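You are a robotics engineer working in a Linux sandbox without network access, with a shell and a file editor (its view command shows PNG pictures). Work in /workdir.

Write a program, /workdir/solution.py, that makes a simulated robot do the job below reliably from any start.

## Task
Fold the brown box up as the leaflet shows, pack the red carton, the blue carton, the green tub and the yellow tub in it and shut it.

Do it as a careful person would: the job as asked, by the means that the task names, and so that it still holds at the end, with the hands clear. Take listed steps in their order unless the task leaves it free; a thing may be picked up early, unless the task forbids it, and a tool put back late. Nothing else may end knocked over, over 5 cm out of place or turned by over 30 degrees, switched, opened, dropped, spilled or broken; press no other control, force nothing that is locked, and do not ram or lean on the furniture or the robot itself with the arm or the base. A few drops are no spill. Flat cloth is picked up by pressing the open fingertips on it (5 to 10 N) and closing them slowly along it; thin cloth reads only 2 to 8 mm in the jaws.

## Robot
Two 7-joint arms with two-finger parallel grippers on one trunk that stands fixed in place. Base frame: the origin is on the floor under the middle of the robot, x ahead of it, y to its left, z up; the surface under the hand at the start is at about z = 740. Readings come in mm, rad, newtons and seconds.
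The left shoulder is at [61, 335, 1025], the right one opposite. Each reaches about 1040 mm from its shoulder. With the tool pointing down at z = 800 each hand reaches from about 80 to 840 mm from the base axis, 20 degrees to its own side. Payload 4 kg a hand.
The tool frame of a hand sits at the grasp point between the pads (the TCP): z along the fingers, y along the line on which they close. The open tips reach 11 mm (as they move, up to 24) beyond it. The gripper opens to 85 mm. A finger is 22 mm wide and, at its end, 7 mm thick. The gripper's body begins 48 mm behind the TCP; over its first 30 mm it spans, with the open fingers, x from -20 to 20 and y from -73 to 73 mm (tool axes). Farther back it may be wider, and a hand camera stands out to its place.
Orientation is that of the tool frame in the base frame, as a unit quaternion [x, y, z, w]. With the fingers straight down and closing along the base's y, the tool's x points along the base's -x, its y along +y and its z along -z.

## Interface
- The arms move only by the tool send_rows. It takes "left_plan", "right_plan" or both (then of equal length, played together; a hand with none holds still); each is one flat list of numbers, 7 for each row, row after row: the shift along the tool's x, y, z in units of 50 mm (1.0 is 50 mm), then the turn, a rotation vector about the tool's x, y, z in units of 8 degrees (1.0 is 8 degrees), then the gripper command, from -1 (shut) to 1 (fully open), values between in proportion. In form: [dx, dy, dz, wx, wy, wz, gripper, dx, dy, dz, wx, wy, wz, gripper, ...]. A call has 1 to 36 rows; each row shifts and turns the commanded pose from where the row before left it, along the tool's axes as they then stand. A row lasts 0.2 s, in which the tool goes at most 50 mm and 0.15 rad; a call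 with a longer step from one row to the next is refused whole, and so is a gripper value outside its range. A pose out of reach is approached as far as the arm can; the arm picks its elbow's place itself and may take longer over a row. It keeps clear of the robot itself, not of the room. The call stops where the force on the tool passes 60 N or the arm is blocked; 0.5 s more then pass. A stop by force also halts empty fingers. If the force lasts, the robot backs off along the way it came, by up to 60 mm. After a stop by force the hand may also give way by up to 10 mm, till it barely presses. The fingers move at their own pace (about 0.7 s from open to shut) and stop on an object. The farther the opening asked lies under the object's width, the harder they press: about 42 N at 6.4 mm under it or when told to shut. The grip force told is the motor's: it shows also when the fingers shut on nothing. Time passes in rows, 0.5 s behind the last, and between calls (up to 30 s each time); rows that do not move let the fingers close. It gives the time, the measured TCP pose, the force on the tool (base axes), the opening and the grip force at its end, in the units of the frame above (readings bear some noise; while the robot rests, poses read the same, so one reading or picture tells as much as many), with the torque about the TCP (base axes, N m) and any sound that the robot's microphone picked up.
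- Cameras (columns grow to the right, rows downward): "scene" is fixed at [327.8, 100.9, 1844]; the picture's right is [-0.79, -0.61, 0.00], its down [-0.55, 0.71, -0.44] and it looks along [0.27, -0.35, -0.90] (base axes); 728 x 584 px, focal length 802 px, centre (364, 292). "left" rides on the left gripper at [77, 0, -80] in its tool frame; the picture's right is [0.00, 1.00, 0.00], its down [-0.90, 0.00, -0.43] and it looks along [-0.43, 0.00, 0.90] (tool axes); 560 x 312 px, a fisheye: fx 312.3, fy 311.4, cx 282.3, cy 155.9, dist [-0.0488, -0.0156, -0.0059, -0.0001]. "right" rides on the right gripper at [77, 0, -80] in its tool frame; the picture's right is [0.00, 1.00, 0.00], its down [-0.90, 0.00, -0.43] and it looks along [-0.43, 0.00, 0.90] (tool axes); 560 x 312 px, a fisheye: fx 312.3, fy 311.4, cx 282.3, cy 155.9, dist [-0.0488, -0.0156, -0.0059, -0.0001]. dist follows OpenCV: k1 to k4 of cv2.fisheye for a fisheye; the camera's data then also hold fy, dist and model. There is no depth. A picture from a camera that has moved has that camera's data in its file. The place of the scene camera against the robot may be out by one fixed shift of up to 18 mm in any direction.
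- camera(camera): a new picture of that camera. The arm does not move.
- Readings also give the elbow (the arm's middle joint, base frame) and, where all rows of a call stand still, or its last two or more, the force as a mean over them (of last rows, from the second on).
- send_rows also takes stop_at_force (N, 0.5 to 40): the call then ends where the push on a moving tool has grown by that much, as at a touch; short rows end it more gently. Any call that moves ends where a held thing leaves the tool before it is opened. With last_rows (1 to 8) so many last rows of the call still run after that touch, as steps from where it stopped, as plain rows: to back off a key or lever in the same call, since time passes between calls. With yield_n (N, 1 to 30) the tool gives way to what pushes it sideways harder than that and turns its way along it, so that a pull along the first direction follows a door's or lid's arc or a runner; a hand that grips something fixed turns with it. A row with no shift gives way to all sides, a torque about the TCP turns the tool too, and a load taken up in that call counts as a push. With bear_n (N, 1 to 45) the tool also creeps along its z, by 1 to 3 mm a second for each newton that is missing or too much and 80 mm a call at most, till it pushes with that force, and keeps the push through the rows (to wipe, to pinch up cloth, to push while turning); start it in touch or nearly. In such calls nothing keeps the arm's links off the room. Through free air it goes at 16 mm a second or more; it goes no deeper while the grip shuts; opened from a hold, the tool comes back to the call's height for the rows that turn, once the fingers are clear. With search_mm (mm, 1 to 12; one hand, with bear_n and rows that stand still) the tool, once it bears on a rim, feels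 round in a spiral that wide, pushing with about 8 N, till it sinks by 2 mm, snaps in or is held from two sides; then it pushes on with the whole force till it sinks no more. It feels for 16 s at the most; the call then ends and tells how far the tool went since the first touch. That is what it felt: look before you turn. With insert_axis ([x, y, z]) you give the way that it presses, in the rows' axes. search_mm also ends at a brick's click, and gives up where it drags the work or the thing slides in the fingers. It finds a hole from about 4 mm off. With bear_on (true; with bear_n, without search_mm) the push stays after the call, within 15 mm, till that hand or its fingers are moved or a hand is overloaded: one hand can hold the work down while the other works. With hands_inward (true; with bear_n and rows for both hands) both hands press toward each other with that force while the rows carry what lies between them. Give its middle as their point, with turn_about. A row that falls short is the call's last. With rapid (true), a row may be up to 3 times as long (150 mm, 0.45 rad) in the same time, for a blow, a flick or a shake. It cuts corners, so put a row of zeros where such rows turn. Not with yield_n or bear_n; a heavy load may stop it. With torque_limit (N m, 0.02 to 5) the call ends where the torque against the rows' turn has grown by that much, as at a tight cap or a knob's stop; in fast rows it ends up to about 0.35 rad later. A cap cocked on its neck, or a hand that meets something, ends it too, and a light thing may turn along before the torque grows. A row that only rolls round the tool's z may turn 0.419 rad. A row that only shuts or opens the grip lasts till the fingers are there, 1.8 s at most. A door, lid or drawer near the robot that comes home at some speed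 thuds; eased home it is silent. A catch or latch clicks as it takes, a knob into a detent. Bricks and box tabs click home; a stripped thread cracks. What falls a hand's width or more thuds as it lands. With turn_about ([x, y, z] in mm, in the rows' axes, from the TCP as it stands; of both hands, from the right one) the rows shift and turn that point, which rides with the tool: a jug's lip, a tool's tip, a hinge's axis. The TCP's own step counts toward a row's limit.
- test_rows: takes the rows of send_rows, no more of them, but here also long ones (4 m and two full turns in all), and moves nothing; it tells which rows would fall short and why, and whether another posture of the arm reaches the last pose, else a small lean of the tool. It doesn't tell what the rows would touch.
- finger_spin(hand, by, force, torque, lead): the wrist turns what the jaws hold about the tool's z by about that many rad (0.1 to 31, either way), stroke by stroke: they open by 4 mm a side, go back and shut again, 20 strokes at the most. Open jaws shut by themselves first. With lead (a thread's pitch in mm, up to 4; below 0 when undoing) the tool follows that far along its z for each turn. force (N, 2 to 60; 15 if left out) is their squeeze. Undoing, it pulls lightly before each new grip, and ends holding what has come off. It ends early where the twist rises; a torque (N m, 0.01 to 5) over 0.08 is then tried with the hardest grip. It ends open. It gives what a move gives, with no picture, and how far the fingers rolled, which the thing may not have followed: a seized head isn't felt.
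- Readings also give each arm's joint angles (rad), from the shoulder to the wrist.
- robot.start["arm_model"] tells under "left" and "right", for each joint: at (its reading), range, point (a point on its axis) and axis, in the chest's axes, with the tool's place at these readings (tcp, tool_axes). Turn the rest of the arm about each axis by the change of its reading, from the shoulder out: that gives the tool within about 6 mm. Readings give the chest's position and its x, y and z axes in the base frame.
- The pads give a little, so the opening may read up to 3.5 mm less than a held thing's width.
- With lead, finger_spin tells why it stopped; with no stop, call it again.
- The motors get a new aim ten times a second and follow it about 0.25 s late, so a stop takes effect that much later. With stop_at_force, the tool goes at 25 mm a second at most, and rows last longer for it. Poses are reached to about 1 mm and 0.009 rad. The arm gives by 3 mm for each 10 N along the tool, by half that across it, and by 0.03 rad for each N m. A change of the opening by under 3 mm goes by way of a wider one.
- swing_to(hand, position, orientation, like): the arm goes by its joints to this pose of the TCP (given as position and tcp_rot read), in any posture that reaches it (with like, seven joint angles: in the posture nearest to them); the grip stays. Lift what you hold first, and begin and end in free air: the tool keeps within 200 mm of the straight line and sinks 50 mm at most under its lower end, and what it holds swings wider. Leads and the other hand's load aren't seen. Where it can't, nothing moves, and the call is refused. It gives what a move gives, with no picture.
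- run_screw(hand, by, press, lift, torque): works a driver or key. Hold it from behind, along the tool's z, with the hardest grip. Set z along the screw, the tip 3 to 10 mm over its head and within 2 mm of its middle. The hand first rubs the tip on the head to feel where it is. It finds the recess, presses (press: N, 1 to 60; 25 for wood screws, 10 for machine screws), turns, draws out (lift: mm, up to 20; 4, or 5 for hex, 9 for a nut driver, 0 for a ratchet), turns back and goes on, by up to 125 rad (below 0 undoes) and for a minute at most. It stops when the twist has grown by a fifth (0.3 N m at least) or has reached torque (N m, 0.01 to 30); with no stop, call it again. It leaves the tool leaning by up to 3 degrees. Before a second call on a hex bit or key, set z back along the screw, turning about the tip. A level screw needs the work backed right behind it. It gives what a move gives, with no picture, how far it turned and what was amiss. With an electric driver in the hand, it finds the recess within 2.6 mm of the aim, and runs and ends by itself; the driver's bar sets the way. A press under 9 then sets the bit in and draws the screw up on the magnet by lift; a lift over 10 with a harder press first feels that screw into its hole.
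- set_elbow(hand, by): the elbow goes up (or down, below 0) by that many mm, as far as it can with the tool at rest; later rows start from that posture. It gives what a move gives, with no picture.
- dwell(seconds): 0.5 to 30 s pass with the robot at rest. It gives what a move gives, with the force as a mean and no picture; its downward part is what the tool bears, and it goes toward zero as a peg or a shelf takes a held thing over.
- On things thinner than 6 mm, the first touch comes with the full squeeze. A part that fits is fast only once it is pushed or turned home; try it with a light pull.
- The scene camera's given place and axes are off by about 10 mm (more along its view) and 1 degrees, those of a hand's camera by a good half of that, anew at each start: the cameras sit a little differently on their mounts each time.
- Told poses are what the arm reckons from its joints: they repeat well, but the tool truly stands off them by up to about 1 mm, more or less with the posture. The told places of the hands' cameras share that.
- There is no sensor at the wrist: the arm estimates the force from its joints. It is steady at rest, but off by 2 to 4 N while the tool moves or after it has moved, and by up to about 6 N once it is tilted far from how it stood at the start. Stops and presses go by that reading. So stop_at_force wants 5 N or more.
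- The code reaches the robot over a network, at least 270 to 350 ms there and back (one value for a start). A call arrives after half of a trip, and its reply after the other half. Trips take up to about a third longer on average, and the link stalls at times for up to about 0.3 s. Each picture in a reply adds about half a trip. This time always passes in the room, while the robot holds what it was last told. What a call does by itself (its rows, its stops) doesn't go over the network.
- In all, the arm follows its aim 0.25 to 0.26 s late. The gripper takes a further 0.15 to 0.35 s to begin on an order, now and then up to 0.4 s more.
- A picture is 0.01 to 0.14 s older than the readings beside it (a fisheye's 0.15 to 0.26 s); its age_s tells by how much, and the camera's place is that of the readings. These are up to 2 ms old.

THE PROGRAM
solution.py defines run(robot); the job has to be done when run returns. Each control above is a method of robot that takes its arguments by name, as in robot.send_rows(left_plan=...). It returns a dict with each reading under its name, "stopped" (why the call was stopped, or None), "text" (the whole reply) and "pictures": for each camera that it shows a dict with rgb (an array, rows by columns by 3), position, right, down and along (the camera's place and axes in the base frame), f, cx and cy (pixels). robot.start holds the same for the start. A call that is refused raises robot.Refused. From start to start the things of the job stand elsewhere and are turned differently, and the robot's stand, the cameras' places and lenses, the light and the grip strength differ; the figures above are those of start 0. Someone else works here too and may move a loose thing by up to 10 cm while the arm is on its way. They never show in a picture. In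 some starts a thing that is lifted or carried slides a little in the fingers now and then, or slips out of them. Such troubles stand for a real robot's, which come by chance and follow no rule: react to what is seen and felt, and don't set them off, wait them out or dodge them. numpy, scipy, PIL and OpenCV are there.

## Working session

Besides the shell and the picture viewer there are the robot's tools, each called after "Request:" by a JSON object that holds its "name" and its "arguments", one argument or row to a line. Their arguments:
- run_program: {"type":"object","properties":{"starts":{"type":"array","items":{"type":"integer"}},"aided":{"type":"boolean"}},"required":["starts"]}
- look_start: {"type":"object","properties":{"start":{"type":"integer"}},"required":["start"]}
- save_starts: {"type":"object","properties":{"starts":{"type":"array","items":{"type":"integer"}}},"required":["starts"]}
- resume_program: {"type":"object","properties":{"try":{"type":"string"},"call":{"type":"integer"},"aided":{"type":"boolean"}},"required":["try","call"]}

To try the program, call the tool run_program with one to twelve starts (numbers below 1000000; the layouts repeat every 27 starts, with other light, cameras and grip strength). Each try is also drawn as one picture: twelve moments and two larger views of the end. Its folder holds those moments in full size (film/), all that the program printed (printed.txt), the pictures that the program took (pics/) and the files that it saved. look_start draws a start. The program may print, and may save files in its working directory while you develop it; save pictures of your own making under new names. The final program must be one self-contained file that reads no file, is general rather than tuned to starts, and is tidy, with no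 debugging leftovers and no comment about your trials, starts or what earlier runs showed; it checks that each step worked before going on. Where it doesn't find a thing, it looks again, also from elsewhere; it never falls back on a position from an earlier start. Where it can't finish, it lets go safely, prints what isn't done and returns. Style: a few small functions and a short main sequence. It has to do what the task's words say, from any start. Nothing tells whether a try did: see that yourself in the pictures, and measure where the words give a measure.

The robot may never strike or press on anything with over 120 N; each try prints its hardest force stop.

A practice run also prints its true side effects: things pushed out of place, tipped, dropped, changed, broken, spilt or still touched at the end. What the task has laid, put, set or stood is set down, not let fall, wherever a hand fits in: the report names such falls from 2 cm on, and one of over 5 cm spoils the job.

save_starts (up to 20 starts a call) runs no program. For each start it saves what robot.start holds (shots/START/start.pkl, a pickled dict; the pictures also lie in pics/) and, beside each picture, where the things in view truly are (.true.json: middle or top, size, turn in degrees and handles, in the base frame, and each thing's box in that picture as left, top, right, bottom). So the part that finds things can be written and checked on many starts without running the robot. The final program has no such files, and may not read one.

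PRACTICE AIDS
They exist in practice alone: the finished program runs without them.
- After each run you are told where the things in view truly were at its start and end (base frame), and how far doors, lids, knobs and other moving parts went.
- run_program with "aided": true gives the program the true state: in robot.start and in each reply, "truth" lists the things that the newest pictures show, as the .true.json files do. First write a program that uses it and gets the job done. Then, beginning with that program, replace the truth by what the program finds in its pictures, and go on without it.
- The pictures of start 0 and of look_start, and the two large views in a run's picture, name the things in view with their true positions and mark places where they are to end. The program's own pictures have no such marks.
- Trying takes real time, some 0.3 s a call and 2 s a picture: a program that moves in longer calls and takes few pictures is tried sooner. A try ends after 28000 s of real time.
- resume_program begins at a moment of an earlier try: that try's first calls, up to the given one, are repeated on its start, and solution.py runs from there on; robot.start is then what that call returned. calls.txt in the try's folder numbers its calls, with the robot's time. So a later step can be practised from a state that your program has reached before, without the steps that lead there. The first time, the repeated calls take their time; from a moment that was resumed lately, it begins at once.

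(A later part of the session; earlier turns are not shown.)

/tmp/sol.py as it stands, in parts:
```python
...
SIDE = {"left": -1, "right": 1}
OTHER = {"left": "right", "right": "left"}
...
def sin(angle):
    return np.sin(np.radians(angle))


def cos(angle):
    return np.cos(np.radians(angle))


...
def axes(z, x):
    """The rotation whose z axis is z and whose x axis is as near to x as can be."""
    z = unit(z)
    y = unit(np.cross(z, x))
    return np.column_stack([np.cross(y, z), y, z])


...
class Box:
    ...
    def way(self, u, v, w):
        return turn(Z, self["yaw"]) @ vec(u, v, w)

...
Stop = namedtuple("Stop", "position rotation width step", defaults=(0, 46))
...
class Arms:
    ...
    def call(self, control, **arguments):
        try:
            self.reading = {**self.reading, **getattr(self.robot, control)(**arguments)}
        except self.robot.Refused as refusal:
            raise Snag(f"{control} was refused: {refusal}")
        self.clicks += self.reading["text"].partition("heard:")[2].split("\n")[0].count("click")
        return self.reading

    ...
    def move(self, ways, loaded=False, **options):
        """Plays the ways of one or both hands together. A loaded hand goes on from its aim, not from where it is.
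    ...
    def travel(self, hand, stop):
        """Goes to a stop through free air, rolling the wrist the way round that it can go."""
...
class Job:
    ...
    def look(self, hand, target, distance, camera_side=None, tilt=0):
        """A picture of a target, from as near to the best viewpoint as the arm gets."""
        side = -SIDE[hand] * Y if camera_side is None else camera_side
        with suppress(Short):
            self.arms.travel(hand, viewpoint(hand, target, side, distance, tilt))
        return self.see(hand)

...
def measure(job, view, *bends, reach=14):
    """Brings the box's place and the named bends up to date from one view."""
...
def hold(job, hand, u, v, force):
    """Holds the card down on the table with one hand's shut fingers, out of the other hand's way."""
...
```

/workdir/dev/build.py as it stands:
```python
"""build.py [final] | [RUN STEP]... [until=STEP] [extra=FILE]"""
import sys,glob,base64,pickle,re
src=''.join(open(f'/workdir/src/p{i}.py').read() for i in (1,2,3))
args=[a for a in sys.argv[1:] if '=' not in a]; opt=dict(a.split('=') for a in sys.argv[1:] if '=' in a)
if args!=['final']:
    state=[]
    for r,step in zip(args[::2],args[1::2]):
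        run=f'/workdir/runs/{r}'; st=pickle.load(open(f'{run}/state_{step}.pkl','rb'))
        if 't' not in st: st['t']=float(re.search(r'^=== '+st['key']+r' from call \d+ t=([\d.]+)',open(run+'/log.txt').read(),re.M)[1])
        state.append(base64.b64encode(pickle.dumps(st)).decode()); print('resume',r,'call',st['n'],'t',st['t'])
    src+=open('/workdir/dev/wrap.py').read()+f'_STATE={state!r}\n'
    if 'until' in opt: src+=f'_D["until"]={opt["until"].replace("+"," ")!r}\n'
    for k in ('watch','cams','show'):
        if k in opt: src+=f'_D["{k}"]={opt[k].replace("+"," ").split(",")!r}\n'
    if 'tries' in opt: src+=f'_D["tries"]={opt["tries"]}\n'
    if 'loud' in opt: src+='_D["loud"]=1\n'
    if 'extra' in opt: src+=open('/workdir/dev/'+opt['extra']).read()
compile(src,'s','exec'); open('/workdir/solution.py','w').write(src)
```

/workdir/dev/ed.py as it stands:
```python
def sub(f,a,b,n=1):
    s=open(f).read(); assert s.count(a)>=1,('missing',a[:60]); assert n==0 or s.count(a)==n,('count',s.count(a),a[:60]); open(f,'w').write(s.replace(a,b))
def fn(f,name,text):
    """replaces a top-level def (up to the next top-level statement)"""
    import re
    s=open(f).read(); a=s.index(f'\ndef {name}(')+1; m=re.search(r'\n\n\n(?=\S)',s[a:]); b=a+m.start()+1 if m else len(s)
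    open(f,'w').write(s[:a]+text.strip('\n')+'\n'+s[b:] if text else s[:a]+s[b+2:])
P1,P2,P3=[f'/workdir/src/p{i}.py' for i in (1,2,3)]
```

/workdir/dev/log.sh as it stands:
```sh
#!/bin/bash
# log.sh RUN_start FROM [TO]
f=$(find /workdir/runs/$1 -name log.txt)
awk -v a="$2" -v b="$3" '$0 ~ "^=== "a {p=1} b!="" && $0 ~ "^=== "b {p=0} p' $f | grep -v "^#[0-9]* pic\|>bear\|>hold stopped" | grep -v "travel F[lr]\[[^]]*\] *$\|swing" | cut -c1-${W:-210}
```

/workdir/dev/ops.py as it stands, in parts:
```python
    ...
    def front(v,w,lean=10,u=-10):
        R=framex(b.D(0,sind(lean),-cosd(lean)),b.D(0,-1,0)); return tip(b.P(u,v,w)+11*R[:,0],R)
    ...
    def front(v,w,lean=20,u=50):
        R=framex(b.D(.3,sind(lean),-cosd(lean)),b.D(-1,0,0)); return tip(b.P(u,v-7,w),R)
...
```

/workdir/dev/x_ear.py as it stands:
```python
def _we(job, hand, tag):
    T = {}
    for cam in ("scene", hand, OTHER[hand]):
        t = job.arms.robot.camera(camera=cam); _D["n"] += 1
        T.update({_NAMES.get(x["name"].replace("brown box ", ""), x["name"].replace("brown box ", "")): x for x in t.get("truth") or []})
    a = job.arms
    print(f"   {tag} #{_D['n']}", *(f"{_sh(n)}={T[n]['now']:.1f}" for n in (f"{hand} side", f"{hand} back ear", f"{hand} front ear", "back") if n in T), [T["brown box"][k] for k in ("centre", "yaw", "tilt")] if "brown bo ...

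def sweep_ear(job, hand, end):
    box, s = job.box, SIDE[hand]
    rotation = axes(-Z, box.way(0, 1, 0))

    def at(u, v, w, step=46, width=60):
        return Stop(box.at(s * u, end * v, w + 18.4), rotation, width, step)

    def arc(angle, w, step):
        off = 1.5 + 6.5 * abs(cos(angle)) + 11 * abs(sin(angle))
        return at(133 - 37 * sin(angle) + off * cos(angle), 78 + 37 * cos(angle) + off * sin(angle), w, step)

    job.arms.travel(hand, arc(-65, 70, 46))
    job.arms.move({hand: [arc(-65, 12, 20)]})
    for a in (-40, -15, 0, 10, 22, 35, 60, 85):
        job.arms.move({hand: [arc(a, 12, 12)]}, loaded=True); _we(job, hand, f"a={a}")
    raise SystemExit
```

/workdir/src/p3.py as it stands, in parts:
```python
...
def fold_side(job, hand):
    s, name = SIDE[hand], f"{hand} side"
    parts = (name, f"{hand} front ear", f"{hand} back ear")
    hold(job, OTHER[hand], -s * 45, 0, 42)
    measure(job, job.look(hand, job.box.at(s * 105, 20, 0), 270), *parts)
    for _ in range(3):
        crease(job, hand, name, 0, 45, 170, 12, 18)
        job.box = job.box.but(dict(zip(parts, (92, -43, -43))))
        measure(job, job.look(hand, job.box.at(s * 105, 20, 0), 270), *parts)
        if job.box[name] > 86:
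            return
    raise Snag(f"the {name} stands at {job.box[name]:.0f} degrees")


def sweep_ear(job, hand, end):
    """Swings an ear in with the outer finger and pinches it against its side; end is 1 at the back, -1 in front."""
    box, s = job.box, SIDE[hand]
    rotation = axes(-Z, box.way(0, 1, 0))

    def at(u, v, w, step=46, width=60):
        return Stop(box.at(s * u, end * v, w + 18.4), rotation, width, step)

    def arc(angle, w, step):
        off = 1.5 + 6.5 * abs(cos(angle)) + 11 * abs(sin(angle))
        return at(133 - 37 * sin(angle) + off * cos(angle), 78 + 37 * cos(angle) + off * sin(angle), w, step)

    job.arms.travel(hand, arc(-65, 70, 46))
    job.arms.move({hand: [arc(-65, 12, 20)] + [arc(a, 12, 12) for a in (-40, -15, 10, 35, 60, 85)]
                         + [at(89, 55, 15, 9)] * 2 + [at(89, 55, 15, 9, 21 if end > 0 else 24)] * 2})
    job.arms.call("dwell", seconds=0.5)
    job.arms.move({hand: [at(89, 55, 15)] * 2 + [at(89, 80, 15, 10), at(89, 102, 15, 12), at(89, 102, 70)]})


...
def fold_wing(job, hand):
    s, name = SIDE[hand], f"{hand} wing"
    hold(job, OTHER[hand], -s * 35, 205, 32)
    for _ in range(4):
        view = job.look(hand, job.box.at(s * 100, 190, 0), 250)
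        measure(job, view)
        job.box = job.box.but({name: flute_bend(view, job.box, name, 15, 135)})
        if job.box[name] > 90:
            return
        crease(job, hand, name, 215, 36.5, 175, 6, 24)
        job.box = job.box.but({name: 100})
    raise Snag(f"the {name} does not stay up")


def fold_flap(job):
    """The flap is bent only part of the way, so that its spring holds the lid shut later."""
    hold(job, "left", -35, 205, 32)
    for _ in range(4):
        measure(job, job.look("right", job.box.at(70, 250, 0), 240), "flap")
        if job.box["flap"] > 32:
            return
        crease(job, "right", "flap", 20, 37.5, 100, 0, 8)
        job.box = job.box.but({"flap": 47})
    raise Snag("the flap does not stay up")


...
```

View /workdir/v/a.png

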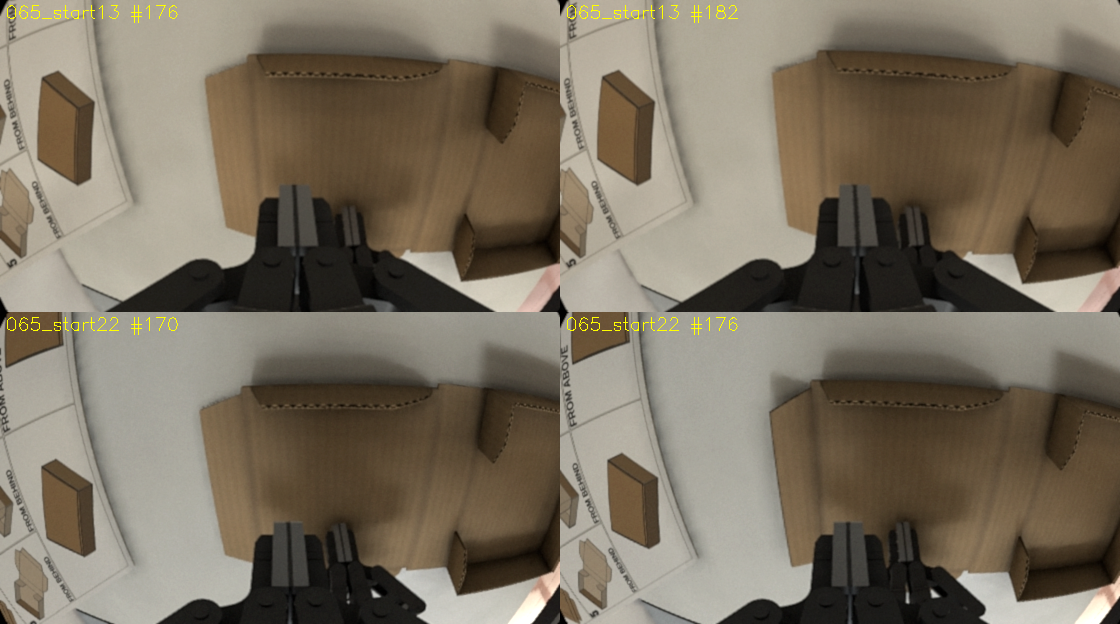

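```bash
cd /workdir; awk '/^=== fold_wing right/{p=1} /^=== fold_wing left/{p=0} p' runs/065_start13/log.txt | cut -c1-200 | grep -v fit; echo; sh dev/log.sh 065_start24 shut | cut -c1-250; echo;  sh dev/log.sh 065_start17 "fold_side left" | grep "===\|fit" | cut -c1-62 | awk '{printf "%s|", $0} /===/{print ""}' | tr -s ' ' | cut -c1-420
```

```text
=== fold_wing right from call 154 t=402.0 cpu=5
#157 t=408.8 fold_wing>hold stopped in row 7 (left hand): touch
#158 t=410.9 fold_wing>hold>bear Fl[-12   8  30] 
#159 t=413.4 fold_wing>hold>bear  stopped in row 6 (left hand): the arm was blocked; the commanded pose is now the measured one
#163 t=420.4 fold_wing>hold  stopped in row 6 (left hand): touch
#164 t=422.5 fold_wing>hold>bear Fl[-10   5  25] 
#165 t=424.5 fold_wing>hold>bear Fl[ 0  0 22] 
#166 t=426.8 fold_wing>look>travel Fl[-1  1 25] 
#167 pic right fold_wing>look>see
   flute right wing 0 0.0
#168 t=429.8 fold_wing>crease>travel Fl[-1  1 25] 
#169 t=432.3 fold_wing>crease Fl[-1  1 24] 
#170 t=440.4 fold_wing>crease Fl[-2  2 25] Fr[ -1 -12   0] 
#171 t=448.4 fold_wing>crease Fl[-2  2 25] Fr[-6  0 12] 
#172 t=452.4 fold_wing>crease Fl[-2  3 26] 
#173 t=454.0 fold_wing>look>travel Fl[-2  3 26] 
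#174 pic right fold_wing>look>see
   flute right wing 102 100.8
=== fold_flap from call 174 t=454.0 cpu=5
#175 t=456.1 fold_flap>look>travel Fl[-2  2 25] 
#176 pic right fold_flap>look>see
#177 t=460.2 fold_flap>crease>travel Fl[-3  3 26] 
#178 t=461.8 fold_flap>crease Fl[-3  3 26] 
#179 t=469.9 fold_flap>crease Fl[-5  4 26] 
#180 t=474.9 fold_flap>crease Fl[-4  3 25] 
#181 t=478.4 fold_flap>look>travel Fl[-5  3 25] 
#182 pic right fold_flap>look>see

=== shut from call 256 t=647.7 cpu=7
   fit 1.00 box 456.2,-161.2,-88.3 err -1.8,-0.2,-0.3 front=90 top=90/92 inner=90 back=22/26 lid=20/16 flap=52/53 ls=90/90 lfe=81 lbe=84/85 lw=99/101 rs=90/90 rfe=84 rbe=87/87 rw=102/101
#267 t=700.3 shut>tuck_flap Fr[-2  2  7] 
#268 t=701.9 shut>tuck_flap Fr[ 6  2 11] er[8 1 8] 
#270 t=707.2 shut>rest el[  0   0 -20] left hand out of reach, approached as far as the arm can: row 2 (row 2: joint 7 at its end (1 is at the shoulder); short by 20.0 mm and 0.0 rad)
shut : a pose was out of reach
   fit 0.96 box 449.2,-160.1,-88.2 err -0.8,0.9,-0.2 front=90 top=90/92 inner=90 back=86/87 lid=89/89 flap=52/89 ls=90/90 lfe=81 lbe=84/89 lw=99/101 rs=90/90 rfe=84 rbe=87/89 rw=102/101
   fit 0.99 box 447.9,-160.4,-88.3 err -2.1,0.6,-0.3 front=90 top=90/92 inner=90 back=85/87 lid=93/89 flap=52/89 ls=90/90 lfe=81 lbe=84/89 lw=99/101 rs=90/90 rfe=84 rbe=87/89 rw=102/101
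   fit 0.96 box 447.1,-160.9,-88.4 err -2.9,0.1,-0.4 front=90/89 top=90/92 inner=90/87 back=85/87 lid=97/94 flap=88/86 ls=90 lfe=81 lbe=84 lw=99 rs=90/90 rfe=84/90 rbe=87/89 rw=102/100
The box is folded, packed and shut.
end t= 753.1 calls 290

=== fold_side left from call 64 t=143.5 cpu=3|
 fit 0.99 box 459.7,-151.6,-89.2 err -0.3,-0.6,-0.2 ls=2/0| fit 1.00 box 460.7,-152.3,-89.3 err 0.7,-0.3,-0.3 ls=91/92 |=== fold_side right from call 79 t=188.7 cpu=3|
 fit 0.99 box 458.2,-152.3,-89.5 err -1.8,-0.3,-0.5 ls=91/92| fit 0.98 box 458.6,-151.0,-89.6 err -2.4,0.0,0.4 ls=91/92 l|=== fold_ears right from call 95 t=232.4 cpu=4|
 fit 0.99 box 459.0,-151.1,-89.7 err -2.0,-0.1,0.3 ls=91/92 | fit 0.98 box 459.4,-151.7,-89.5 err -1.6,0.3,0.5 ls=91/92 l| fit 1.00 box 459.2,-151.9,-89.6 err -1.8,0.1,0.4 ls=91/92 l|=== fold_ears left from call 109 t=269.9 cpu=4|
 fit 0.99 box 461.1,-151.9,-89.5 err 0.1,-0.9,0.5 ls=91/92 l| fit 1.00 box 461.3,-152.0,-89.4 err 0.3,-1.0,0.6 ls=90/88 l| fit 0.60 box 480.8,-140.9,-97.2 err 0.8,5.1,1.8 ls=90/75 lf| fit 0.99 box 478.2,-146.6,-99.3 err 0.2,-0.6,-0.3 ls=90/84 |=== raise_front from call 137 t=343.0 cpu=4|
 fit 0.99 box 478.5,-146.3,-99.3 err 0.5,-0.3,-0.3 ls=90/84 | fit 0.98 box 475.2,-148.1,-97.6 err 0.2,-0.1,0.4 front=48/4|=== lock_front from call 144 t=363.1 cpu=5|
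 fit 0.99 box 474.9,-147.9,-97.7 err -0.1,0.1,0.3 front=48/4| fit 0.95 box 473.6,-148.6,-97.8 err -0.4,-0.6,0.2 front=90/|=== fold_wing right from call 161 t=408.6 cpu=5|
 fit 0.99 box 474.7,-150.2,-97.9 err -2.3,-0.2,0.1 front=90 | fit 0.99 box 475.1,-149.2,-97.7 err -1.9,-0.2,0.3 front=90 |=== fold_flap from call 175 t=447.7 cpu=5|
 fit 1.00 box 475.3,-149.2,-97.7 err -1.7,-0.2,0.3 front=90 | fit 0.99 box 472.8,-144.4,-99.3 err -1.2,-0.4,0.7 front=90 |=== fold_wing left from call 183 t=472.3 cpu=5|
 fit 0.99 box 474.4,-144.6,-99.3 err 0.4,-0.6,-0.3 front=90 | fit 0.99 box 476.2,-143.4,-100.0 err 0.2,-0.4,-0.0 front=90|=== raise_back from call 200 t=517.9 cpu=6|
 fit 0.99 box 474.0,-143.0,-99.9 err -1.0,-0.0,0.1 front=90/| fit 0.99 box 472.4,-142.1,-100.5 err -2.6,-0.1,0.5 front=90|=== pack red carton from call 218 t=567.2 cpu=6|
 fit 1.00 box 472.6,-142.2,-100.4 err -2.4,-0.2,0.6 front=90| fit 0.99 box 472.5,-142.3,-100.3 err -2.5,-0.3,0.7 front=90|=== pack blue carton from call 231 t=595.4 cpu=6|
 fit 1.00 box 472.7,-142.1,-100.4 err -2.3,-0.1,0.6 front=90| fit 1.00 box 472.2,-141.8,-100.5 err -2.8,0.2,0.5 front=90 | fit 0.99 box 472.2,-142.4,-100.4 err -2.8,-0.4,0.6 front=90| fit 0.99 box 472.7,-142.4,-100.4 err -2.3,-0.4,0.6 front=90|=== pack green tub from call 263 t=661.1 cpu=7|
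 fit 0.98 box 472.7,-141.9,-100.4 err -2.3,0.1,0.6 front=90/| fit 0.99 box 472.8,-142.0,-100.3 err -2.2,0.0,0.7 front=90/|=== pack yellow tub from call 276 t=689.0 cpu=7|
 fit 0.98 box 472.8,-142.3,-100.3 err -2.2,-0.3,0.7 front=90| fit 0.97 box 472.8,-141.9,-100.4 err -2.2,0.1,0.6 front=90/|=== shut from call 289 t=717.1 cpu=8|
 fit 0.99 box 472.4,-141.8,-100.4 err -2.6,0.2,0.6 front=90 | fit 0.99 box 462.3,-138.9,-100.3 err -1.7,1.1,-0.3 front=90| fit 0.99 box 461.2,-139.7,-100.1 err -2.8,0.3,-0.1 front=90|
```

```bash
cd /workdir; sh dev/log.sh 065_start17 "fold_ears left" "lock_front" | cut -c1-200;  for s in 10 12 13 14 16 17 18 19 22 23 24 25; do grep -c "was blocked" runs/065_start$s/log.txt; done | tr '\n' ' '; grep -h "was blocked" runs/06[25]*/log.txt | cut -c1-110
```

```text
=== fold_ears left from call 109 t=269.9 cpu=4
#110 t=272.8 fold_ears>hold>let_go>lift_off el[ -5   5 -29] 
   fit 0.99 box 461.1,-151.9,-89.5 err 0.1,-0.9,0.5 ls=91/92 lfe=-43 lbe=-41/-43 rs=90/88 rfe=81/84 rbe=87/86
   flute left back ear -45 -42.7
   flute left front ear -45 None
#121 t=298.9 fold_ears>sweep_ear Fr[-2 -1 42] 
#122 t=300.3 fold_ears>sweep_ear Fr[-2 -1 42] 
#123 t=302.9 fold_ears>sweep_ear Fr[-2  0 42] 
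   fit 1.00 box 461.3,-152.0,-89.4 err 0.3,-1.0,0.6 ls=90/88 lfe=-45 lbe=85/85 rs=90/88 rfe=81/84 rbe=87/86
   flute left back ear 84 85.2
   flute left front ear -48 None
#127 t=316.7 fold_ears>sweep_ear Fl[-12   0   4] el[-6 -2  1] Fr[12 -2 40] 
#128 t=318.0 fold_ears>sweep_ear Fl[-12   0   4] Fr[12 -1 41] 
#129 t=320.7 fold_ears>sweep_ear el[ 6  2 -1] Fr[11  1 41] 
   fit 0.60 box 480.8,-140.9,-97.2 err 0.8,5.1,1.8 ls=90/75 lfe=85/60 lbe=84/85 rs=90/88 rfe=81/84 rbe=87/86
   flute left back ear 72 85.0
   flute left front ear 54 60.3
#133 t=335.2 fold_ears>sweep_ear Fr[12  0 42] 
#134 t=336.6 fold_ears>sweep_ear Fr[12  0 42] 
#135 t=339.4 fold_ears>sweep_ear Fr[11  1 42] 
   fit 0.99 box 478.2,-146.6,-99.3 err 0.2,-0.6,-0.3 ls=90/84 lfe=85/86 lbe=72/85 rs=90/88 rfe=81/84 rbe=87/86
   flute left back ear 81 85.0
   flute left front ear 84 86.0
=== raise_front from call 137 t=343.0 cpu=4
   fit 0.99 box 478.5,-146.3,-99.3 err 0.5,-0.3,-0.3 ls=90/84 lfe=84/86 lbe=81/85 rs=90/88 rfe=81/84 rbe=87/86
#141 t=355.6 raise_front Fl[-2  9  0] Fr[ 6 -1 44] 
#142 t=361.4 raise_front Fr[ 5 -1 42] 
   fit 0.98 box 475.2,-148.1,-97.6 err 0.2,-0.1,0.4 front=48/46 ls=90/84 lfe=84/86 lbe=81/85 rs=90/87 rfe=81/84 rbe=87/86
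0 0 1 0 0 0 0 0 0 0 0 0 #159 t=401.3 fold_wing>hold>bear stops so far: 1 stopped in row 6 (left hand): the arm was blocked; the comman
#159 t=413.4 fold_wing>hold>bear  stopped in row 6 (left hand): the arm was blocked; the commanded pose is now
```

```bash
cd /workdir; python3 - <<'EOF'
s=open('/workdir/dev/x_ear.py').read()
s=s.replace("def sweep_ear(job, hand, end):\n","_se0 = sweep_ear\ndef sweep_ear(job, hand, end):\n    if end > 0: return _se0(job, hand, end)\n")
s=s.replace("for a in (-40, -15, 0, 10, 22, 35, 60, 85):","for a in (-40, -15, 10, 35, 60, 85):")
s=s.replace("    raise SystemExit","    for k in (0.33, 0.66, 1):\n        job.arms.move({hand: [at(97.2 - 8.2 * k, 94 - 39 * k, 12 + 3 * k, 9)]}, loaded=True); _we(job, hand, f'k={k}')\n    raise SystemExit")
open('/workdir/dev/x_ear.py','w').write(s)
EOF
python3 dev/build.py 065_start17 fold_ears_left extra=x_ear.py
```

```text
resume 065_start17 call 109 t 269.9
```

Request:
{"name": "resume_program", "arguments": {
  "try": "065_start17",
  "call": 109,
  "aided": true
}}

```text
start 17: the program ran to its end; ended at 338 s after 54 calls; force stops 0; side effects: ox box is still touched; ox box left front ear is still touched; picture: runs/066_start17/film.png
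truly, at the start (base frame, mm): brown box middle [506.0, -251.0, 741.0], turned -121.0 degrees; red carton middle [773.0, -38.0, 756.0], turned 175.0 degrees; brown box inside top [507.0, -252.0, 743.0], turned -121.0 degrees; blue carton middle [570.0, 55.0, 756.0], turned 169.0 degrees; green tub middle [518.0, -554.0, 756.0], turned 49.0 degrees; yellow tub middle [394.0, -547.0, 756.0], turned -140.0 degrees; pivot pin middle [657.0, 462.0, 749.0], turned -90.0 degrees; brown box right side middle [444.0, -353.0, 741.0], turned to 0.0 degrees (shut 90.0, open 0.0); ball knob middle [665.0, 392.0, 754.0], turned -90.0 degrees; brown box right front ear middle [352.0, -297.0, 741.0], turned to -0.0 degrees (shut 90.0, open 0.0); brown box right back ear middle [532.0, -407.0, 741.0], turned to 0.0 degrees (shut 90.0, open 0.0); red lever middle [725.0, 517.0, 756.0], turned -93.0 degrees; brown box right lid wing middle [625.0, -452.0, 741.0], turned to 0.0 degrees (shut 90.0, open 0.0); steel ram middle [820.0, 548.0, 792.0], turned -90.0 degrees; brown box front wall middle [417.0, -197.0, 741.0], turned to -0.0 degrees (shut 90.0, open 0.0); brown box back wall middle [595.0, -305.0, 741.0], turned to -0.0 degrees (shut 90.0, open 0.0)
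truly, at the end (base frame, mm): brown box middle [462.0, -151.0, 741.0], turned -90.0 degrees; red carton middle [462.0, -461.0, 756.0], turned 162.0 degrees; brown box inside top [464.0, -151.0, 743.0], turned -90.0 degrees; blue carton middle [641.0, -521.0, 756.0], turned 162.0 degrees; green tub middle [518.0, -554.0, 756.0], turned 49.0 degrees; yellow tub middle [394.0, -547.0, 756.0], turned -140.0 degrees; brown box left front ear middle [402.0, -77.0, 764.0], turned to 132.4 degrees (shut 90.0, open 0.0); brown box right back ear middle [542.0, -222.0, 765.0], turned to 85.7 degrees (shut 90.0, open 0.0); brown box left side middle [461.0, -55.0, 764.0], turned to 90.4 degrees (shut 90.0, open 0.0); brown box back wall middle [566.0, -150.0, 741.0], turned to 0.3 degrees (shut 90.0, open 0.0); brown box right side middle [463.0, -248.0, 764.0], turned to 88.3 degrees (shut 90.0, open 0.0); brown box front wall middle [358.0, -152.0, 742.0], turned to 0.0 degrees (shut 90.0, open 0.0); brown box left back ear middle [542.0, -80.0, 764.0], turned to 85.1 degrees (shut 90.0, open 0.0); brown box wall top middle [332.0, -152.0, 742.0], turned to -0.0 degrees (shut 90.0, open 0.0); brown box right front ear middle [381.0, -221.0, 765.0], turned to 84.1 degrees (shut 90.0, open 0.0); brown box inner wall middle [306.0, -153.0, 742.0], turned to -0.0 degrees (shut 90.0, open 0.0)
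truly, parts that move: brown box right side turns from 90 (shut) to 0 (open) degrees: 0 at the start, 0 to 161.7 on the way, 88.3 at the end; brown box right front ear turns from 90 (shut) to 0 (open) degrees: -0 at the start, -78.8 to 151.5 on the way, 84.1 at the end; brown box right back ear turns from 90 (shut) to 0 (open) degrees: 0 at the start, -78.9 to 154.4 on the way, 85.7 at the end; brown box right lid wing turns from 90 (shut) to 0 (open) degrees: 0 at the start, 0 to 0 on the way, 0 at the end; brown box front wall turns from 90 (shut) to 0 (open) degrees: -0 at the start, -0 to 0.1 on the way, 0 at the end; brown box back wall turns from 90 (shut) to 0 (open) degrees: -0 at the start, -0 to 0.3 on the way, 0.3 at the end; brown box wall top turns from 90 (shut) to 0 (open) degrees: -0 at the start, -0 to -0 on the way, -0 at the end; brown box inner wall turns from 90 (shut) to 0 (open) degrees: 0 at the start, 0 to 0 on the way, -0 at the end
end t= 336.4 calls 163
```

```bash
cd /workdir; grep -v "^#[0-9]* pic" runs/066_start17/log.txt | grep -v "travel\|bear\|hold" | cut -c1-220 | tail -22
```

```text
   flute left back ear 84 85.1
   flute left front ear -45 None
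#127 t=312.1 fold_ears>sweep_ear Fr[-1  1 41] 
#128 t=313.3 fold_ears>sweep_ear Fr[-2  1 41] 
   a=-40 #131 ls=87.7 lbe=85.1 lfe=-38.1 back=0.3 [[462.0, -151.0, 741.0], -90.0, 0] H [-166.9  -98.    10.8] [0.3 0.4 0.3]
#132 t=316.3 fold_ears>sweep_ear Fr[-2  1 41] 
   a=-15 #135 ls=87.8 lbe=85.1 lfe=-11.5 back=0.3 [[462.0, -151.0, 741.0], -90.0, 0] H [-152.4 -111.2   11.9] [-1.4 -0.1  1.2]
#136 t=319.2 fold_ears>sweep_ear Fr[-2  1 41] 
   a=10 #139 ls=91.9 lbe=85.1 lfe=10.5 back=0.3 [[462.0, -151.0, 741.0], -90.0, 0] H [-135.5 -116.4   11.6] [-0.7  1.3  0.7]
#140 t=322.1 fold_ears>sweep_ear Fr[-2  1 41] 
   a=35 #143 ls=91.9 lbe=85.1 lfe=31.2 back=0.3 [[462.0, -151.0, 741.0], -90.0, 0] H [-122.4 -116.5   11.5] [-1.6  2.7  1.5]
#144 t=325.1 fold_ears>sweep_ear Fr[-2  1 41] 
   a=60 #147 ls=91.9 lbe=85.1 lfe=54.6 back=0.3 [[462.0, -151.0, 741.0], -90.0, 0] H [-108.2 -109.2   11. ] [0.  1.7 0. ]
#148 t=327.9 fold_ears>sweep_ear Fr[-2  0 42] 
   a=85 #151 ls=91.5 lbe=85.1 lfe=83.2 back=0.3 [[462.0, -151.0, 741.0], -90.0, 0] H [-96.9 -93.8  12. ] [-1.5  2.8  0.3]
#152 t=330.8 fold_ears>sweep_ear Fr[-2  0 42] 
   k=0.33 #155 ls=91.4 lbe=85.1 lfe=104.6 back=0.3 [[462.0, -151.0, 741.0], -90.0, 0] H [-94.2 -81.2  12.3] [-0.9 -0.6  0.7]
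#156 t=333.6 fold_ears>sweep_ear Fr[-1  0 42] 
   k=0.66 #159 ls=91.2 lbe=85.1 lfe=121.7 back=0.3 [[462.0, -151.0, 741.0], -90.0, 0] H [-91.5 -68.4  13.6] [-2.4  0.6  0.5]
#160 t=336.4 fold_ears>sweep_ear Fr[-1  1 42] 
   k=1 #163 ls=90.4 lbe=85.1 lfe=132.4 back=0.3 [[462.0, -151.0, 741.0], -90.0, 0] H [-88.4 -54.9  14.7] [-1.  -1.1  1.1]
end t= 336.4 calls 163
```

```bash
cd /workdir; python3 - <<'EOF'
s=open('/workdir/dev/x_ear.py').read()
a=s.index("_se0 = sweep_ear")
s=s[:a]+'''
def sweep_ear(job, hand, end):
    box, s = job.box, SIDE[hand]
    rotation = axes(-Z, box.way(0, 1, 0))

    def at(u, v, w, step=46, width=60):
        return Stop(box.at(s * u, end * v, w + 18.4), rotation, width, step)

    def arc(angle, w, step):
        off = 1.5 + 6.5 * abs(cos(angle)) + 11 * abs(sin(angle))
        return at(133 - 37 * sin(angle) + off * cos(angle), 78 + 37 * cos(angle) + off * sin(angle), w, step)

    job.arms.travel(hand, arc(-65, 70, 46))
    job.arms.move({hand: [arc(-65, 8, 20), arc(-40, 8, 12), arc(-15, 8, 12)]})
    for a, w in ((10, 11), (35, 17), (60, 21), (85, 26)):
        job.arms.move({hand: [arc(a, w, 12)]}, loaded=True); _we(job, hand, f"a={a}")
    job.arms.move({hand: [at(95, 82, 30, 9)]}, loaded=True); _we(job, hand, "k")
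    job.arms.move({hand: [at(89, 55, 15, 9)] * 2}, loaded=True); _we(job, hand, "k1")
    job.arms.move({hand: [at(89, 55, 15, 9, 21 if end > 0 else 24)] * 2}, loaded=True)
    job.arms.call("dwell", seconds=0.5)
    job.arms.move({hand: [at(89, 55, 15)] * 2 + [at(89, 80, 15, 10), at(89, 102, 15, 12), at(89, 102, 70)]})
'''
open('/workdir/dev/x_ear.py','w').write(s)
EOF
python3 dev/build.py 065_start17 fold_ears_left extra=x_ear.py until=raise_front
```

```text
resume 065_start17 call 109 t 269.9
```

Request:
{"name": "resume_program", "arguments": {
  "try": "065_start17",
  "call": 109,
  "aided": true
}}

```text
start 17: the program ran to its end; ended at 357 s after 71 calls; force stops 0; side effects: ox box is still touched; picture: runs/067_start17/film.png
truly, at the start (base frame, mm): brown box middle [506.0, -251.0, 741.0], turned -121.0 degrees; red carton middle [773.0, -38.0, 756.0], turned 175.0 degrees; brown box inside top [507.0, -252.0, 743.0], turned -121.0 degrees; blue carton middle [570.0, 55.0, 756.0], turned 169.0 degrees; green tub middle [518.0, -554.0, 756.0], turned 49.0 degrees; yellow tub middle [394.0, -547.0, 756.0], turned -140.0 degrees; pivot pin middle [657.0, 462.0, 749.0], turned -90.0 degrees; brown box right side middle [444.0, -353.0, 741.0], turned to 0.0 degrees (shut 90.0, open 0.0); ball knob middle [665.0, 392.0, 754.0], turned -90.0 degrees; brown box right front ear middle [352.0, -297.0, 741.0], turned to -0.0 degrees (shut 90.0, open 0.0); brown box right back ear middle [532.0, -407.0, 741.0], turned to 0.0 degrees (shut 90.0, open 0.0); red lever middle [725.0, 517.0, 756.0], turned -93.0 degrees; brown box right lid wing middle [625.0, -452.0, 741.0], turned to 0.0 degrees (shut 90.0, open 0.0); steel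 ram middle [820.0, 548.0, 792.0], turned -90.0 degrees; brown box front wall middle [417.0, -197.0, 741.0], turned to -0.0 degrees (shut 90.0, open 0.0); brown box back wall middle [595.0, -305.0, 741.0], turned to -0.0 degrees (shut 90.0, open 0.0)
truly, at the end (base frame, mm): brown box middle [462.0, -151.0, 741.0], turned -90.0 degrees; red carton middle [462.0, -461.0, 756.0], turned 162.0 degrees; brown box inside top [463.0, -151.0, 743.0], turned -90.0 degrees; blue carton middle [641.0, -521.0, 756.0], turned 162.0 degrees; green tub middle [518.0, -554.0, 756.0], turned 49.0 degrees; yellow tub middle [394.0, -547.0, 756.0], turned -140.0 degrees; brown box right back ear middle [542.0, -223.0, 765.0], turned to 85.7 degrees (shut 90.0, open 0.0); brown box back wall middle [566.0, -151.0, 741.0], turned to 0.3 degrees (shut 90.0, open 0.0); brown box right side middle [462.0, -248.0, 764.0], turned to 88.3 degrees (shut 90.0, open 0.0); brown box left back ear middle [541.0, -79.0, 765.0], turned to 85.5 degrees (shut 90.0, open 0.0); brown box right front ear middle [381.0, -221.0, 765.0], turned to 84.1 degrees (shut 90.0, open 0.0); brown box left side middle [461.0, -54.0, 764.0], turned to 88.1 degrees (shut 90.0, open 0.0); brown box front wall middle [357.0, -152.0, 742.0], turned to 0.0 degrees (shut 90.0, open 0.0); brown box left front ear middle [380.0, -83.0, 765.0], turned to 85.1 degrees (shut 90.0, open 0.0); brown box lid middle [665.0, -150.0, 742.0], turned to -0.3 degrees (shut 90.0, open 0.0); brown box wall top middle [331.0, -152.0, 742.0], turned to -0.0 degrees (shut 90.0, open 0.0)
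truly, parts that move: brown box right side turns from 90 (shut) to 0 (open) degrees: 0 at the start, 0 to 88.3 on the way, 88.3 at the end; brown box right front ear turns from 90 (shut) to 0 (open) degrees: -0 at the start, -0 to 84.2 on the way, 84.1 at the end; brown box right back ear turns from 90 (shut) to 0 (open) degrees: 0 at the start, 0 to 85.7 on the way, 85.7 at the end; brown box right lid wing turns from 90 (shut) to 0 (open) degrees: 0 at the start, 0 to 0 on the way, 0 at the end; brown box front wall turns from 90 (shut) to 0 (open) degrees: -0 at the start, -0 to -0 on the way, 0 at the end; brown box back wall turns from 90 (shut) to 0 (open) degrees: -0 at the start, -0 to 0.3 on the way, 0.3 at the end; brown box left side turns from 90 (shut) to 0 (open) degrees: 92.2 at the start, 88.1 to 92.5 on the way, 88.1 at the end; brown box left back ear turns from 90 (shut) to 0 (open) degrees: -42.7 at the start, -42.7 to 152.8 on the way, 85.5 at the end
end t= 356.4 calls 180
```

```bash
cd /workdir; grep -v "^#" runs/067_start17/log.txt | cut -c1-170 | tail -26
```

```text
=== fold_ears left from call 109 t=270.2 cpu=0
   fit 0.99 box 461.5,-152.6,-89.5 err 0.5,-1.6,0.5 ls=91/92 lfe=-43 lbe=-41/-43 rs=90/88 rfe=81/84 rbe=87/86
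   flute left back ear -45 -42.7
   flute left front ear -42 None
   a=10 #124 ls=92.2 lbe=9.5 back=0.2 [[461.0, -151.0, 741.0], -90.0, 0] H [-136.6  115.8   11.5] [-2.3  0.1  0.4]
   a=35 #128 ls=92.2 lbe=31.7 back=0.2 [[461.0, -151.0, 741.0], -90.0, 0] H [-122.5  116.2   17.5] [ 0.8  0.2 -0.3]
   a=60 #132 ls=92.4 lbe=55.4 back=0.2 [[461.0, -151.0, 741.0], -90.0, 0] H [-107.9  108.7   21.2] [-1.   0.6  0.6]
   a=85 #136 ls=91.5 lbe=84.3 back=0.3 [[461.0, -151.0, 741.0], -90.0, 0] H [-97.4  94.2  26.5] [1.1 2.  0.4]
   k #140 ls=89.7 lbe=104.8 back=0.3 [[461.0, -151.0, 741.0], -90.0, 0] H [-94.7  82.5  29.8] [0.9 0.9 1.3]
   k1 #144 ls=91.2 lbe=133.6 lfe=-42.6 back=0.3 [[461.0, -151.0, 741.0], -90.0, 0] H [-89.   54.9  15.5] [ 1.  -1.1  0.2]
   fit 0.98 box 460.6,-151.3,-89.5 err -0.4,-0.3,0.5 ls=90/88 lfe=-42 lbe=85/86 rs=90/88 rfe=81/84 rbe=87/86
   flute left back ear 84 85.6
   flute left front ear -45 None
   a=10 #155 ls=91.4 lbe=85.5 lfe=8.9 back=0.3 [[461.0, -151.0, 741.0], -90.0, 0] H [-136.  -115.7   11.4] [-0.5  0.1  1. ]
   a=35 #159 ls=91.7 lbe=85.5 lfe=31.2 back=0.3 [[461.0, -151.0, 741.0], -90.0, 0] H [-122.1 -115.2   17.3] [0.4 0.6 0.1]
   a=60 #163 ls=92.0 lbe=85.5 lfe=54.2 back=0.3 [[462.0, -151.0, 741.0], -90.0, 0] H [-107.2 -108.5   21.5] [-1.8  0.4  0.3]
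   a=85 #167 ls=91.3 lbe=85.5 lfe=82.7 back=0.3 [[462.0, -151.0, 741.0], -90.0, 0] H [-96.7 -94.   25.8] [-3.2  0.2 -0.2]
   k #171 ls=89.0 lbe=85.5 lfe=104.0 back=0.3 [[462.0, -151.0, 741.0], -90.0, 0] H [-94.8 -81.3  30.4] [-0.5  1.6  0.8]
   k1 #175 ls=91.0 lbe=85.5 lfe=133.9 back=0.3 [[462.0, -151.0, 741.0], -90.0, 0] H [-88.7 -53.9  14.7] [ 1.1  0.4 -0.1]
   fit 1.00 box 461.8,-151.8,-89.5 err -0.2,-0.8,0.5 ls=90/88 lfe=85/85 lbe=84/86 rs=90/88 rfe=81/84 rbe=87/86
   flute left back ear 84 85.5
   flute left front ear 84 85.1
end t= 356.4 calls 180
```

```bash
cd /workdir; cat > /tmp/e2.py <<'EOF'
import sys; sys.path.insert(0,'/workdir/dev')
from ed import *
sub(P3,'170, 12, 18)','170, 12, 15)')
sub(P3,'(92, -43, -43)','(91, -42, -42)')
sub(P3,'''    job.arms.move({hand: [arc(-65, 12, 20)] + [arc(a, 12, 12) for a in (-40, -15, 10, 35, 60, 85)]
                         + [at(89, 55, 15, 9)] * 2 + [at(89, 55, 15, 9, 21 if end > 0 else 24)] * 2})
''','''    rising = [arc(a, w, 12) for a, w in ((-40, 10), (-15, 10), (10, 12), (35, 17), (60, 21), (85, 26))]
    job.arms.move({hand: [arc(-65, 10, 20), *rising, at(95, 82, 30, 9)]
                         + [at(89, 55, 15, 9)] * 2 + [at(89, 55, 15, 9, 21 if end > 0 else 24)] * 2})
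''')
sub(P3,'''"""Swings an ear in with the outer finger and pinches it against its side; end is 1 at the back, -1 in front."""''',
'''"""Swings an ear in with one finger and pinches it against its side; end is 1 at the back, -1 in front.

    The finger rises on the way, so that the ear's corner does not catch in the creases below it.
    """''')
sub(P3,'hold(job, OTHER[hand], -s * 35, 205, 32)','hold(job, OTHER[hand], -s * 35, 205, 40)')
sub(P3,'hold(job, "left", -35, 205, 32)','hold(job, "left", -35, 205, 40)')
sub(P3,'''measure(job, job.look("right", job.box.at(70, 250, 0), 240), "flap")''','''measure(job, job.look("right", job.box.at(50, 280, 0), 240, job.box.way(0, 1, 0)), "flap")''')
EOF
python3 /tmp/e2.py; cd dev; sed -n 40,200p fake.py | tail -22; timeout 250 python3 fake.py 13 2>&1 | tail -20 | cut -c1-150; cd ..; python3 dev/build.py 065_start13 fold_wing_right until=pack+red+carton
```

```text
        if s.job.box is not None and any(s.job.box[k] for k in S.PANELS): s.box=s.job.box
        im[S.silhouette(v,s.box)[0]>0]=(150,115,78)
        for it in s.items.values():
            q=cv2.convexHull(np.round(v.project(S.item_points(it.name,it.centre,it.yaw))*8).astype(np.int32)); cv2.fillPoly(im,[q],{'red':(170,40,35),'blu':(35,70,130),'gre':(40,110,55),'yel':(200,160,25)}[it.name[:3]],cv2.LINE_AA,3)
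        cv2.fillPoly(im,[S.SHUT_FINGERS],(20,20,20)); s.t+=0.2
        if SAVE: cv2.imwrite(f'/tmp/fake_{s.calls:03d}_{h}.png',im[:,:,::-1])
        return s.reply(pictures={h:pic})
SAVE=False
def go(n,verbose):
    f=Fake(n); J=S.Job
    def mk(r): f.job=J(r); return f.job
    eb=S.flute_bend; S.flute_bend=lambda v,b,name,*a:b[name]
    S.Job=mk; t=time.process_time()
    try: S.run(f)
    finally: S.Job=J; S.flute_bend=eb
    print(f'start {n}: sim {f.t:.0f}s calls {f.calls} cpu {time.process_time()-t:.0f}s')
    for k,v in f.stats.items():
        if verbose or v['gap']<15 or v['far']>713 or v['near']<275 or v['tw']>150 or v['low']<5: print('  ',k,{a:round(b) for a,b in v.items()})
if __name__=='__main__':
    SAVE='-s' in sys.argv
    for a in sys.argv[1:]:
        if a.isdigit(): go(int(a),'-v' in sys.argv)
The box is folded, packed and shut.
start 13: sim 718s calls 288 cpu 6s
   stand_back {'gap': 286, 'far': 588, 'near': 494, 'tw': 170, 'low': 268, 'rows': 16}
   fold_wing>crease {'gap': 75, 'far': 734, 'near': 658, 'tw': 122, 'low': 38, 'rows': 182}
resume 065_start13 call 154 t 402.0
```

Request:
{"name": "resume_program", "arguments": {
  "try": "065_start13",
  "call": 154,
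  "aided": true
}}

```text
start 13: the program ran to its end; ended at 573 s after 64 calls; force stops 0; side effects: none; picture: runs/068_start13/film.png
truly, at the start (base frame, mm): brown box middle [621.0, -264.0, 741.0], turned -93.0 degrees; red carton middle [691.0, -34.0, 756.0], turned 167.0 degrees; brown box inside top [622.0, -264.0, 743.0], turned -93.0 degrees; blue carton middle [588.0, -19.0, 756.0], turned 18.0 degrees; green tub middle [559.0, -490.0, 756.0], turned 29.0 degrees; yellow tub middle [650.0, -481.0, 756.0], turned -139.0 degrees; brown box right front ear middle [508.0, -377.0, 741.0], turned to -0.0 degrees (shut 90.0, open 0.0); brown box left front ear middle [520.0, -140.0, 741.0], turned to -0.0 degrees (shut 90.0, open 0.0); brown box right side middle [615.0, -383.0, 741.0], turned to 0.0 degrees (shut 90.0, open 0.0); brown box wall top middle [491.0, -257.0, 741.0], turned to -0.0 degrees (shut 90.0, open 0.0); brown box inner wall middle [465.0, -256.0, 741.0], turned to 0.0 degrees (shut 90.0, open 0.0); brown box front wall middle [517.0, -259.0, 741.0], turned to -0.0 degrees (shut 90.0, open 0.0); brown box left side middle [627.0, -145.0, 741.0], turned to 0.0 degrees (shut 90.0, open 0.0); brown box right back ear middle [718.0, -388.0, 741.0], turned to 0.0 degrees (shut 90.0, open 0.0); brown box left back ear middle [731.0, -151.0, 741.0], turned to 0.0 degrees (shut 90.0, open 0.0); brown box back wall middle [725.0, -270.0, 741.0], turned to -0.0 degrees (shut 90.0, open 0.0)
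truly, at the end (base frame, mm): brown box middle [516.0, -156.0, 741.0], turned -89.0 degrees; red carton middle [473.0, -579.0, 756.0], turned 150.0 degrees; brown box inside top [517.0, -156.0, 743.0], turned -89.0 degrees; green tub middle [559.0, -490.0, 756.0], turned 29.0 degrees; yellow tub middle [650.0, -481.0, 756.0], turned -139.0 degrees; brown box lid flap middle [750.0, -153.0, 882.0], turned to 51.4 degrees (shut 90.0, open 0.0); brown box left lid wing middle [684.0, -65.0, 827.0], turned to 100.7 degrees (shut 90.0, open 0.0); brown box lid middle [694.0, -154.0, 813.0], turned to 16.4 degrees (shut 90.0, open 0.0); brown box right lid wing middle [686.0, -243.0, 827.0], turned to 100.8 degrees (shut 90.0, open 0.0); brown box left side middle [514.0, -60.0, 764.0], turned to 90.5 degrees (shut 90.0, open 0.0); brown box left back ear middle [594.0, -84.0, 764.0], turned to 86.8 degrees (shut 90.0, open 0.0); brown box right back ear middle [597.0, -226.0, 764.0], turned to 85.1 degrees (shut 90.0, open 0.0); brown box back wall middle [618.0, -155.0, 751.0], turned to 25.9 degrees (shut 90.0, open 0.0); brown box wall top middle [437.0, -157.0, 786.0], turned to 90.7 degrees (shut 90.0, open 0.0); brown box right side middle [517.0, -252.0, 764.0], turned to 90.4 degrees (shut 90.0, open 0.0); brown box inner wall middle [441.0, -157.0, 764.0], turned to 88.4 degrees (shut 90.0, open 0.0)
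truly, parts that move: brown box right front ear turns from 90 (shut) to 0 (open) degrees: -0 at the start, -78.9 to 151.6 on the way, 89.6 at the end; brown box left front ear turns from 90 (shut) to 0 (open) degrees: -0 at the start, -78.9 to 153.1 on the way, 89.6 at the end; brown box right side turns from 90 (shut) to 0 (open) degrees: 0 at the start, 0 to 161.5 on the way, 90.4 at the end; brown box wall top turns from 90 (shut) to 0 (open) degrees: -0 at the start, -0 to 98.2 on the way, 90.7 at the end; brown box inner wall turns from 90 (shut) to 0 (open) degrees: 0 at the start, 0 to 109.4 on the way, 88.4 at the end; brown box front wall turns from 90 (shut) to 0 (open) degrees: -0 at the start, -0 to 90.6 on the way, 89.4 at the end; brown box left side turns from 90 (shut) to 0 (open) degrees: 0 at the start, -0.1 to 161.3 on the way, 90.5 at the end; brown box right back ear turns from 90 (shut) to 0 (open) degrees: 0 at the start, -78.9 to 153 on the way, 85.1 at the end
end t= 572.0 calls 218
```

```bash
cd /workdir; grep -v "^#[0-9]* pic\|travel" runs/068_start13/log.txt | sed 's/front=.*inner=[0-9/]* //; s/ ls=.*rbe=[0-9/]*//' | cut -c1-170 | tail -46; python3 dev/sheet.py 068_start13 $(grep "pic right fold_flap" runs/068_start13/log.txt | sed 's/#//; s/ .*//' | tr '\n' ' ')
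```

```text
=== fold_wing right from call 154 t=402.0 cpu=1
#157 t=408.7 fold_wing>hold stopped in row 6 (left hand): touch
#158 t=410.8 fold_wing>hold>bear Fl[-12   8  34] 
#159 t=413.3 fold_wing>hold>bear  stopped in row 6 (left hand): the arm was blocked; the commanded pose is now the measured one
#163 t=420.2 fold_wing>hold  stopped in row 6 (left hand): touch
#164 t=422.3 fold_wing>hold>bear Fl[-12   7  31] 
#165 t=424.3 fold_wing>hold>bear Fl[-1  2 30] 
   fit 0.99 box 517.5,-161.4,-87.9 err 0.5,0.6,0.1
   flute right wing 0 0.1
#169 t=430.4 fold_wing>crease Fl[-2  2 31] 
#170 t=438.5 fold_wing>crease Fl[-2  2 31] Fr[  0 -12  -1] 
#171 t=446.5 fold_wing>crease Fl[-2  1 31] Fr[-5 -4 11] 
#172 t=450.8 fold_wing>crease Fl[-2  2 32] 
   fit 0.99 box 517.7,-161.2,-87.8 err 0.7,0.8,0.2 rw=100/101
   flute right wing 99 100.9
=== fold_flap from call 174 t=452.4 cpu=1
   fit 0.97 box 517.7,-160.4,-87.7 err 0.7,1.6,0.3 flap=-3/0 rw=99/101
#178 t=460.2 fold_flap>crease Fl[-2  2 32] 
#179 t=468.3 fold_flap>crease Fl[-5  3 32] Fr[8 0 1] 
#180 t=473.7 fold_flap>crease Fl[-4  2 32] 
   fit 0.90 box 513.7,-154.9,-89.6 err 0.7,3.1,-0.6 flap=47/45 rw=99/101
=== fold_wing left from call 182 t=475.3 cpu=1
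#183 t=478.2 fold_wing>hold>let_go>lift_off el[ -5   5 -35] 
#188 t=489.1 fold_wing>hold  stopped in row 6 (right hand): touch
#189 t=491.2 fold_wing>hold>bear Fr[-17  -3  40] 
#190 t=493.3 fold_wing>hold>bear Fr[-2  0 37] 
   fit 0.98 box 514.6,-156.7,-88.3 err 0.6,0.3,0.7 flap=47/45 rw=99/101
   flute left wing 0 0.5
#194 t=500.0 fold_wing>crease Fr[-1  0 39] 
#195 t=508.1 fold_wing>crease Fl[-4 12 -2] Fr[-2  0 39] 
#196 t=516.1 fold_wing>crease Fl[-4  4 10] Fr[-1 -1 39] 
#197 t=520.5 fold_wing>crease Fr[-2 -1 40] 
   fit 0.99 box 516.3,-155.7,-89.0 err 0.3,0.3,-0.0 flap=47/45 rw=99/101
   flute left wing 99 100.8
=== raise_back from call 199 t=522.1 cpu=1
#200 t=525.0 raise_back>hold>let_go>lift_off er[ -7   0 -33] 
#205 t=534.5 raise_back>hold  stopped in row 6 (left hand): touch
#206 t=536.6 raise_back>hold>bear Fl[-10   9  30] 
#207 t=538.6 raise_back>hold>bear Fl[-2  1 28] 
   fit 1.00 box 516.8,-155.6,-89.6 err 0.8,1.4,-0.6 flap=47 rw=99
#211 t=550.5 raise_back Fl[-2  1 28] Fr[-5 -2  5] er[-1  0  3] 
#212 t=558.5 raise_back Fl[-3  1 28] 
#213 t=564.0 raise_back Fl[-3  1 30] er[ 1  0 -4] 
#214 t=566.4 raise_back>let_go>lift_off el[ -3   4 -24] 
   fit 0.98 box 516.4,-155.7,-89.3 err 0.4,0.3,-0.3 back=23/26 lid=18/16 flap=52/51 rw=99/101
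end t= 572.0 calls 218
```

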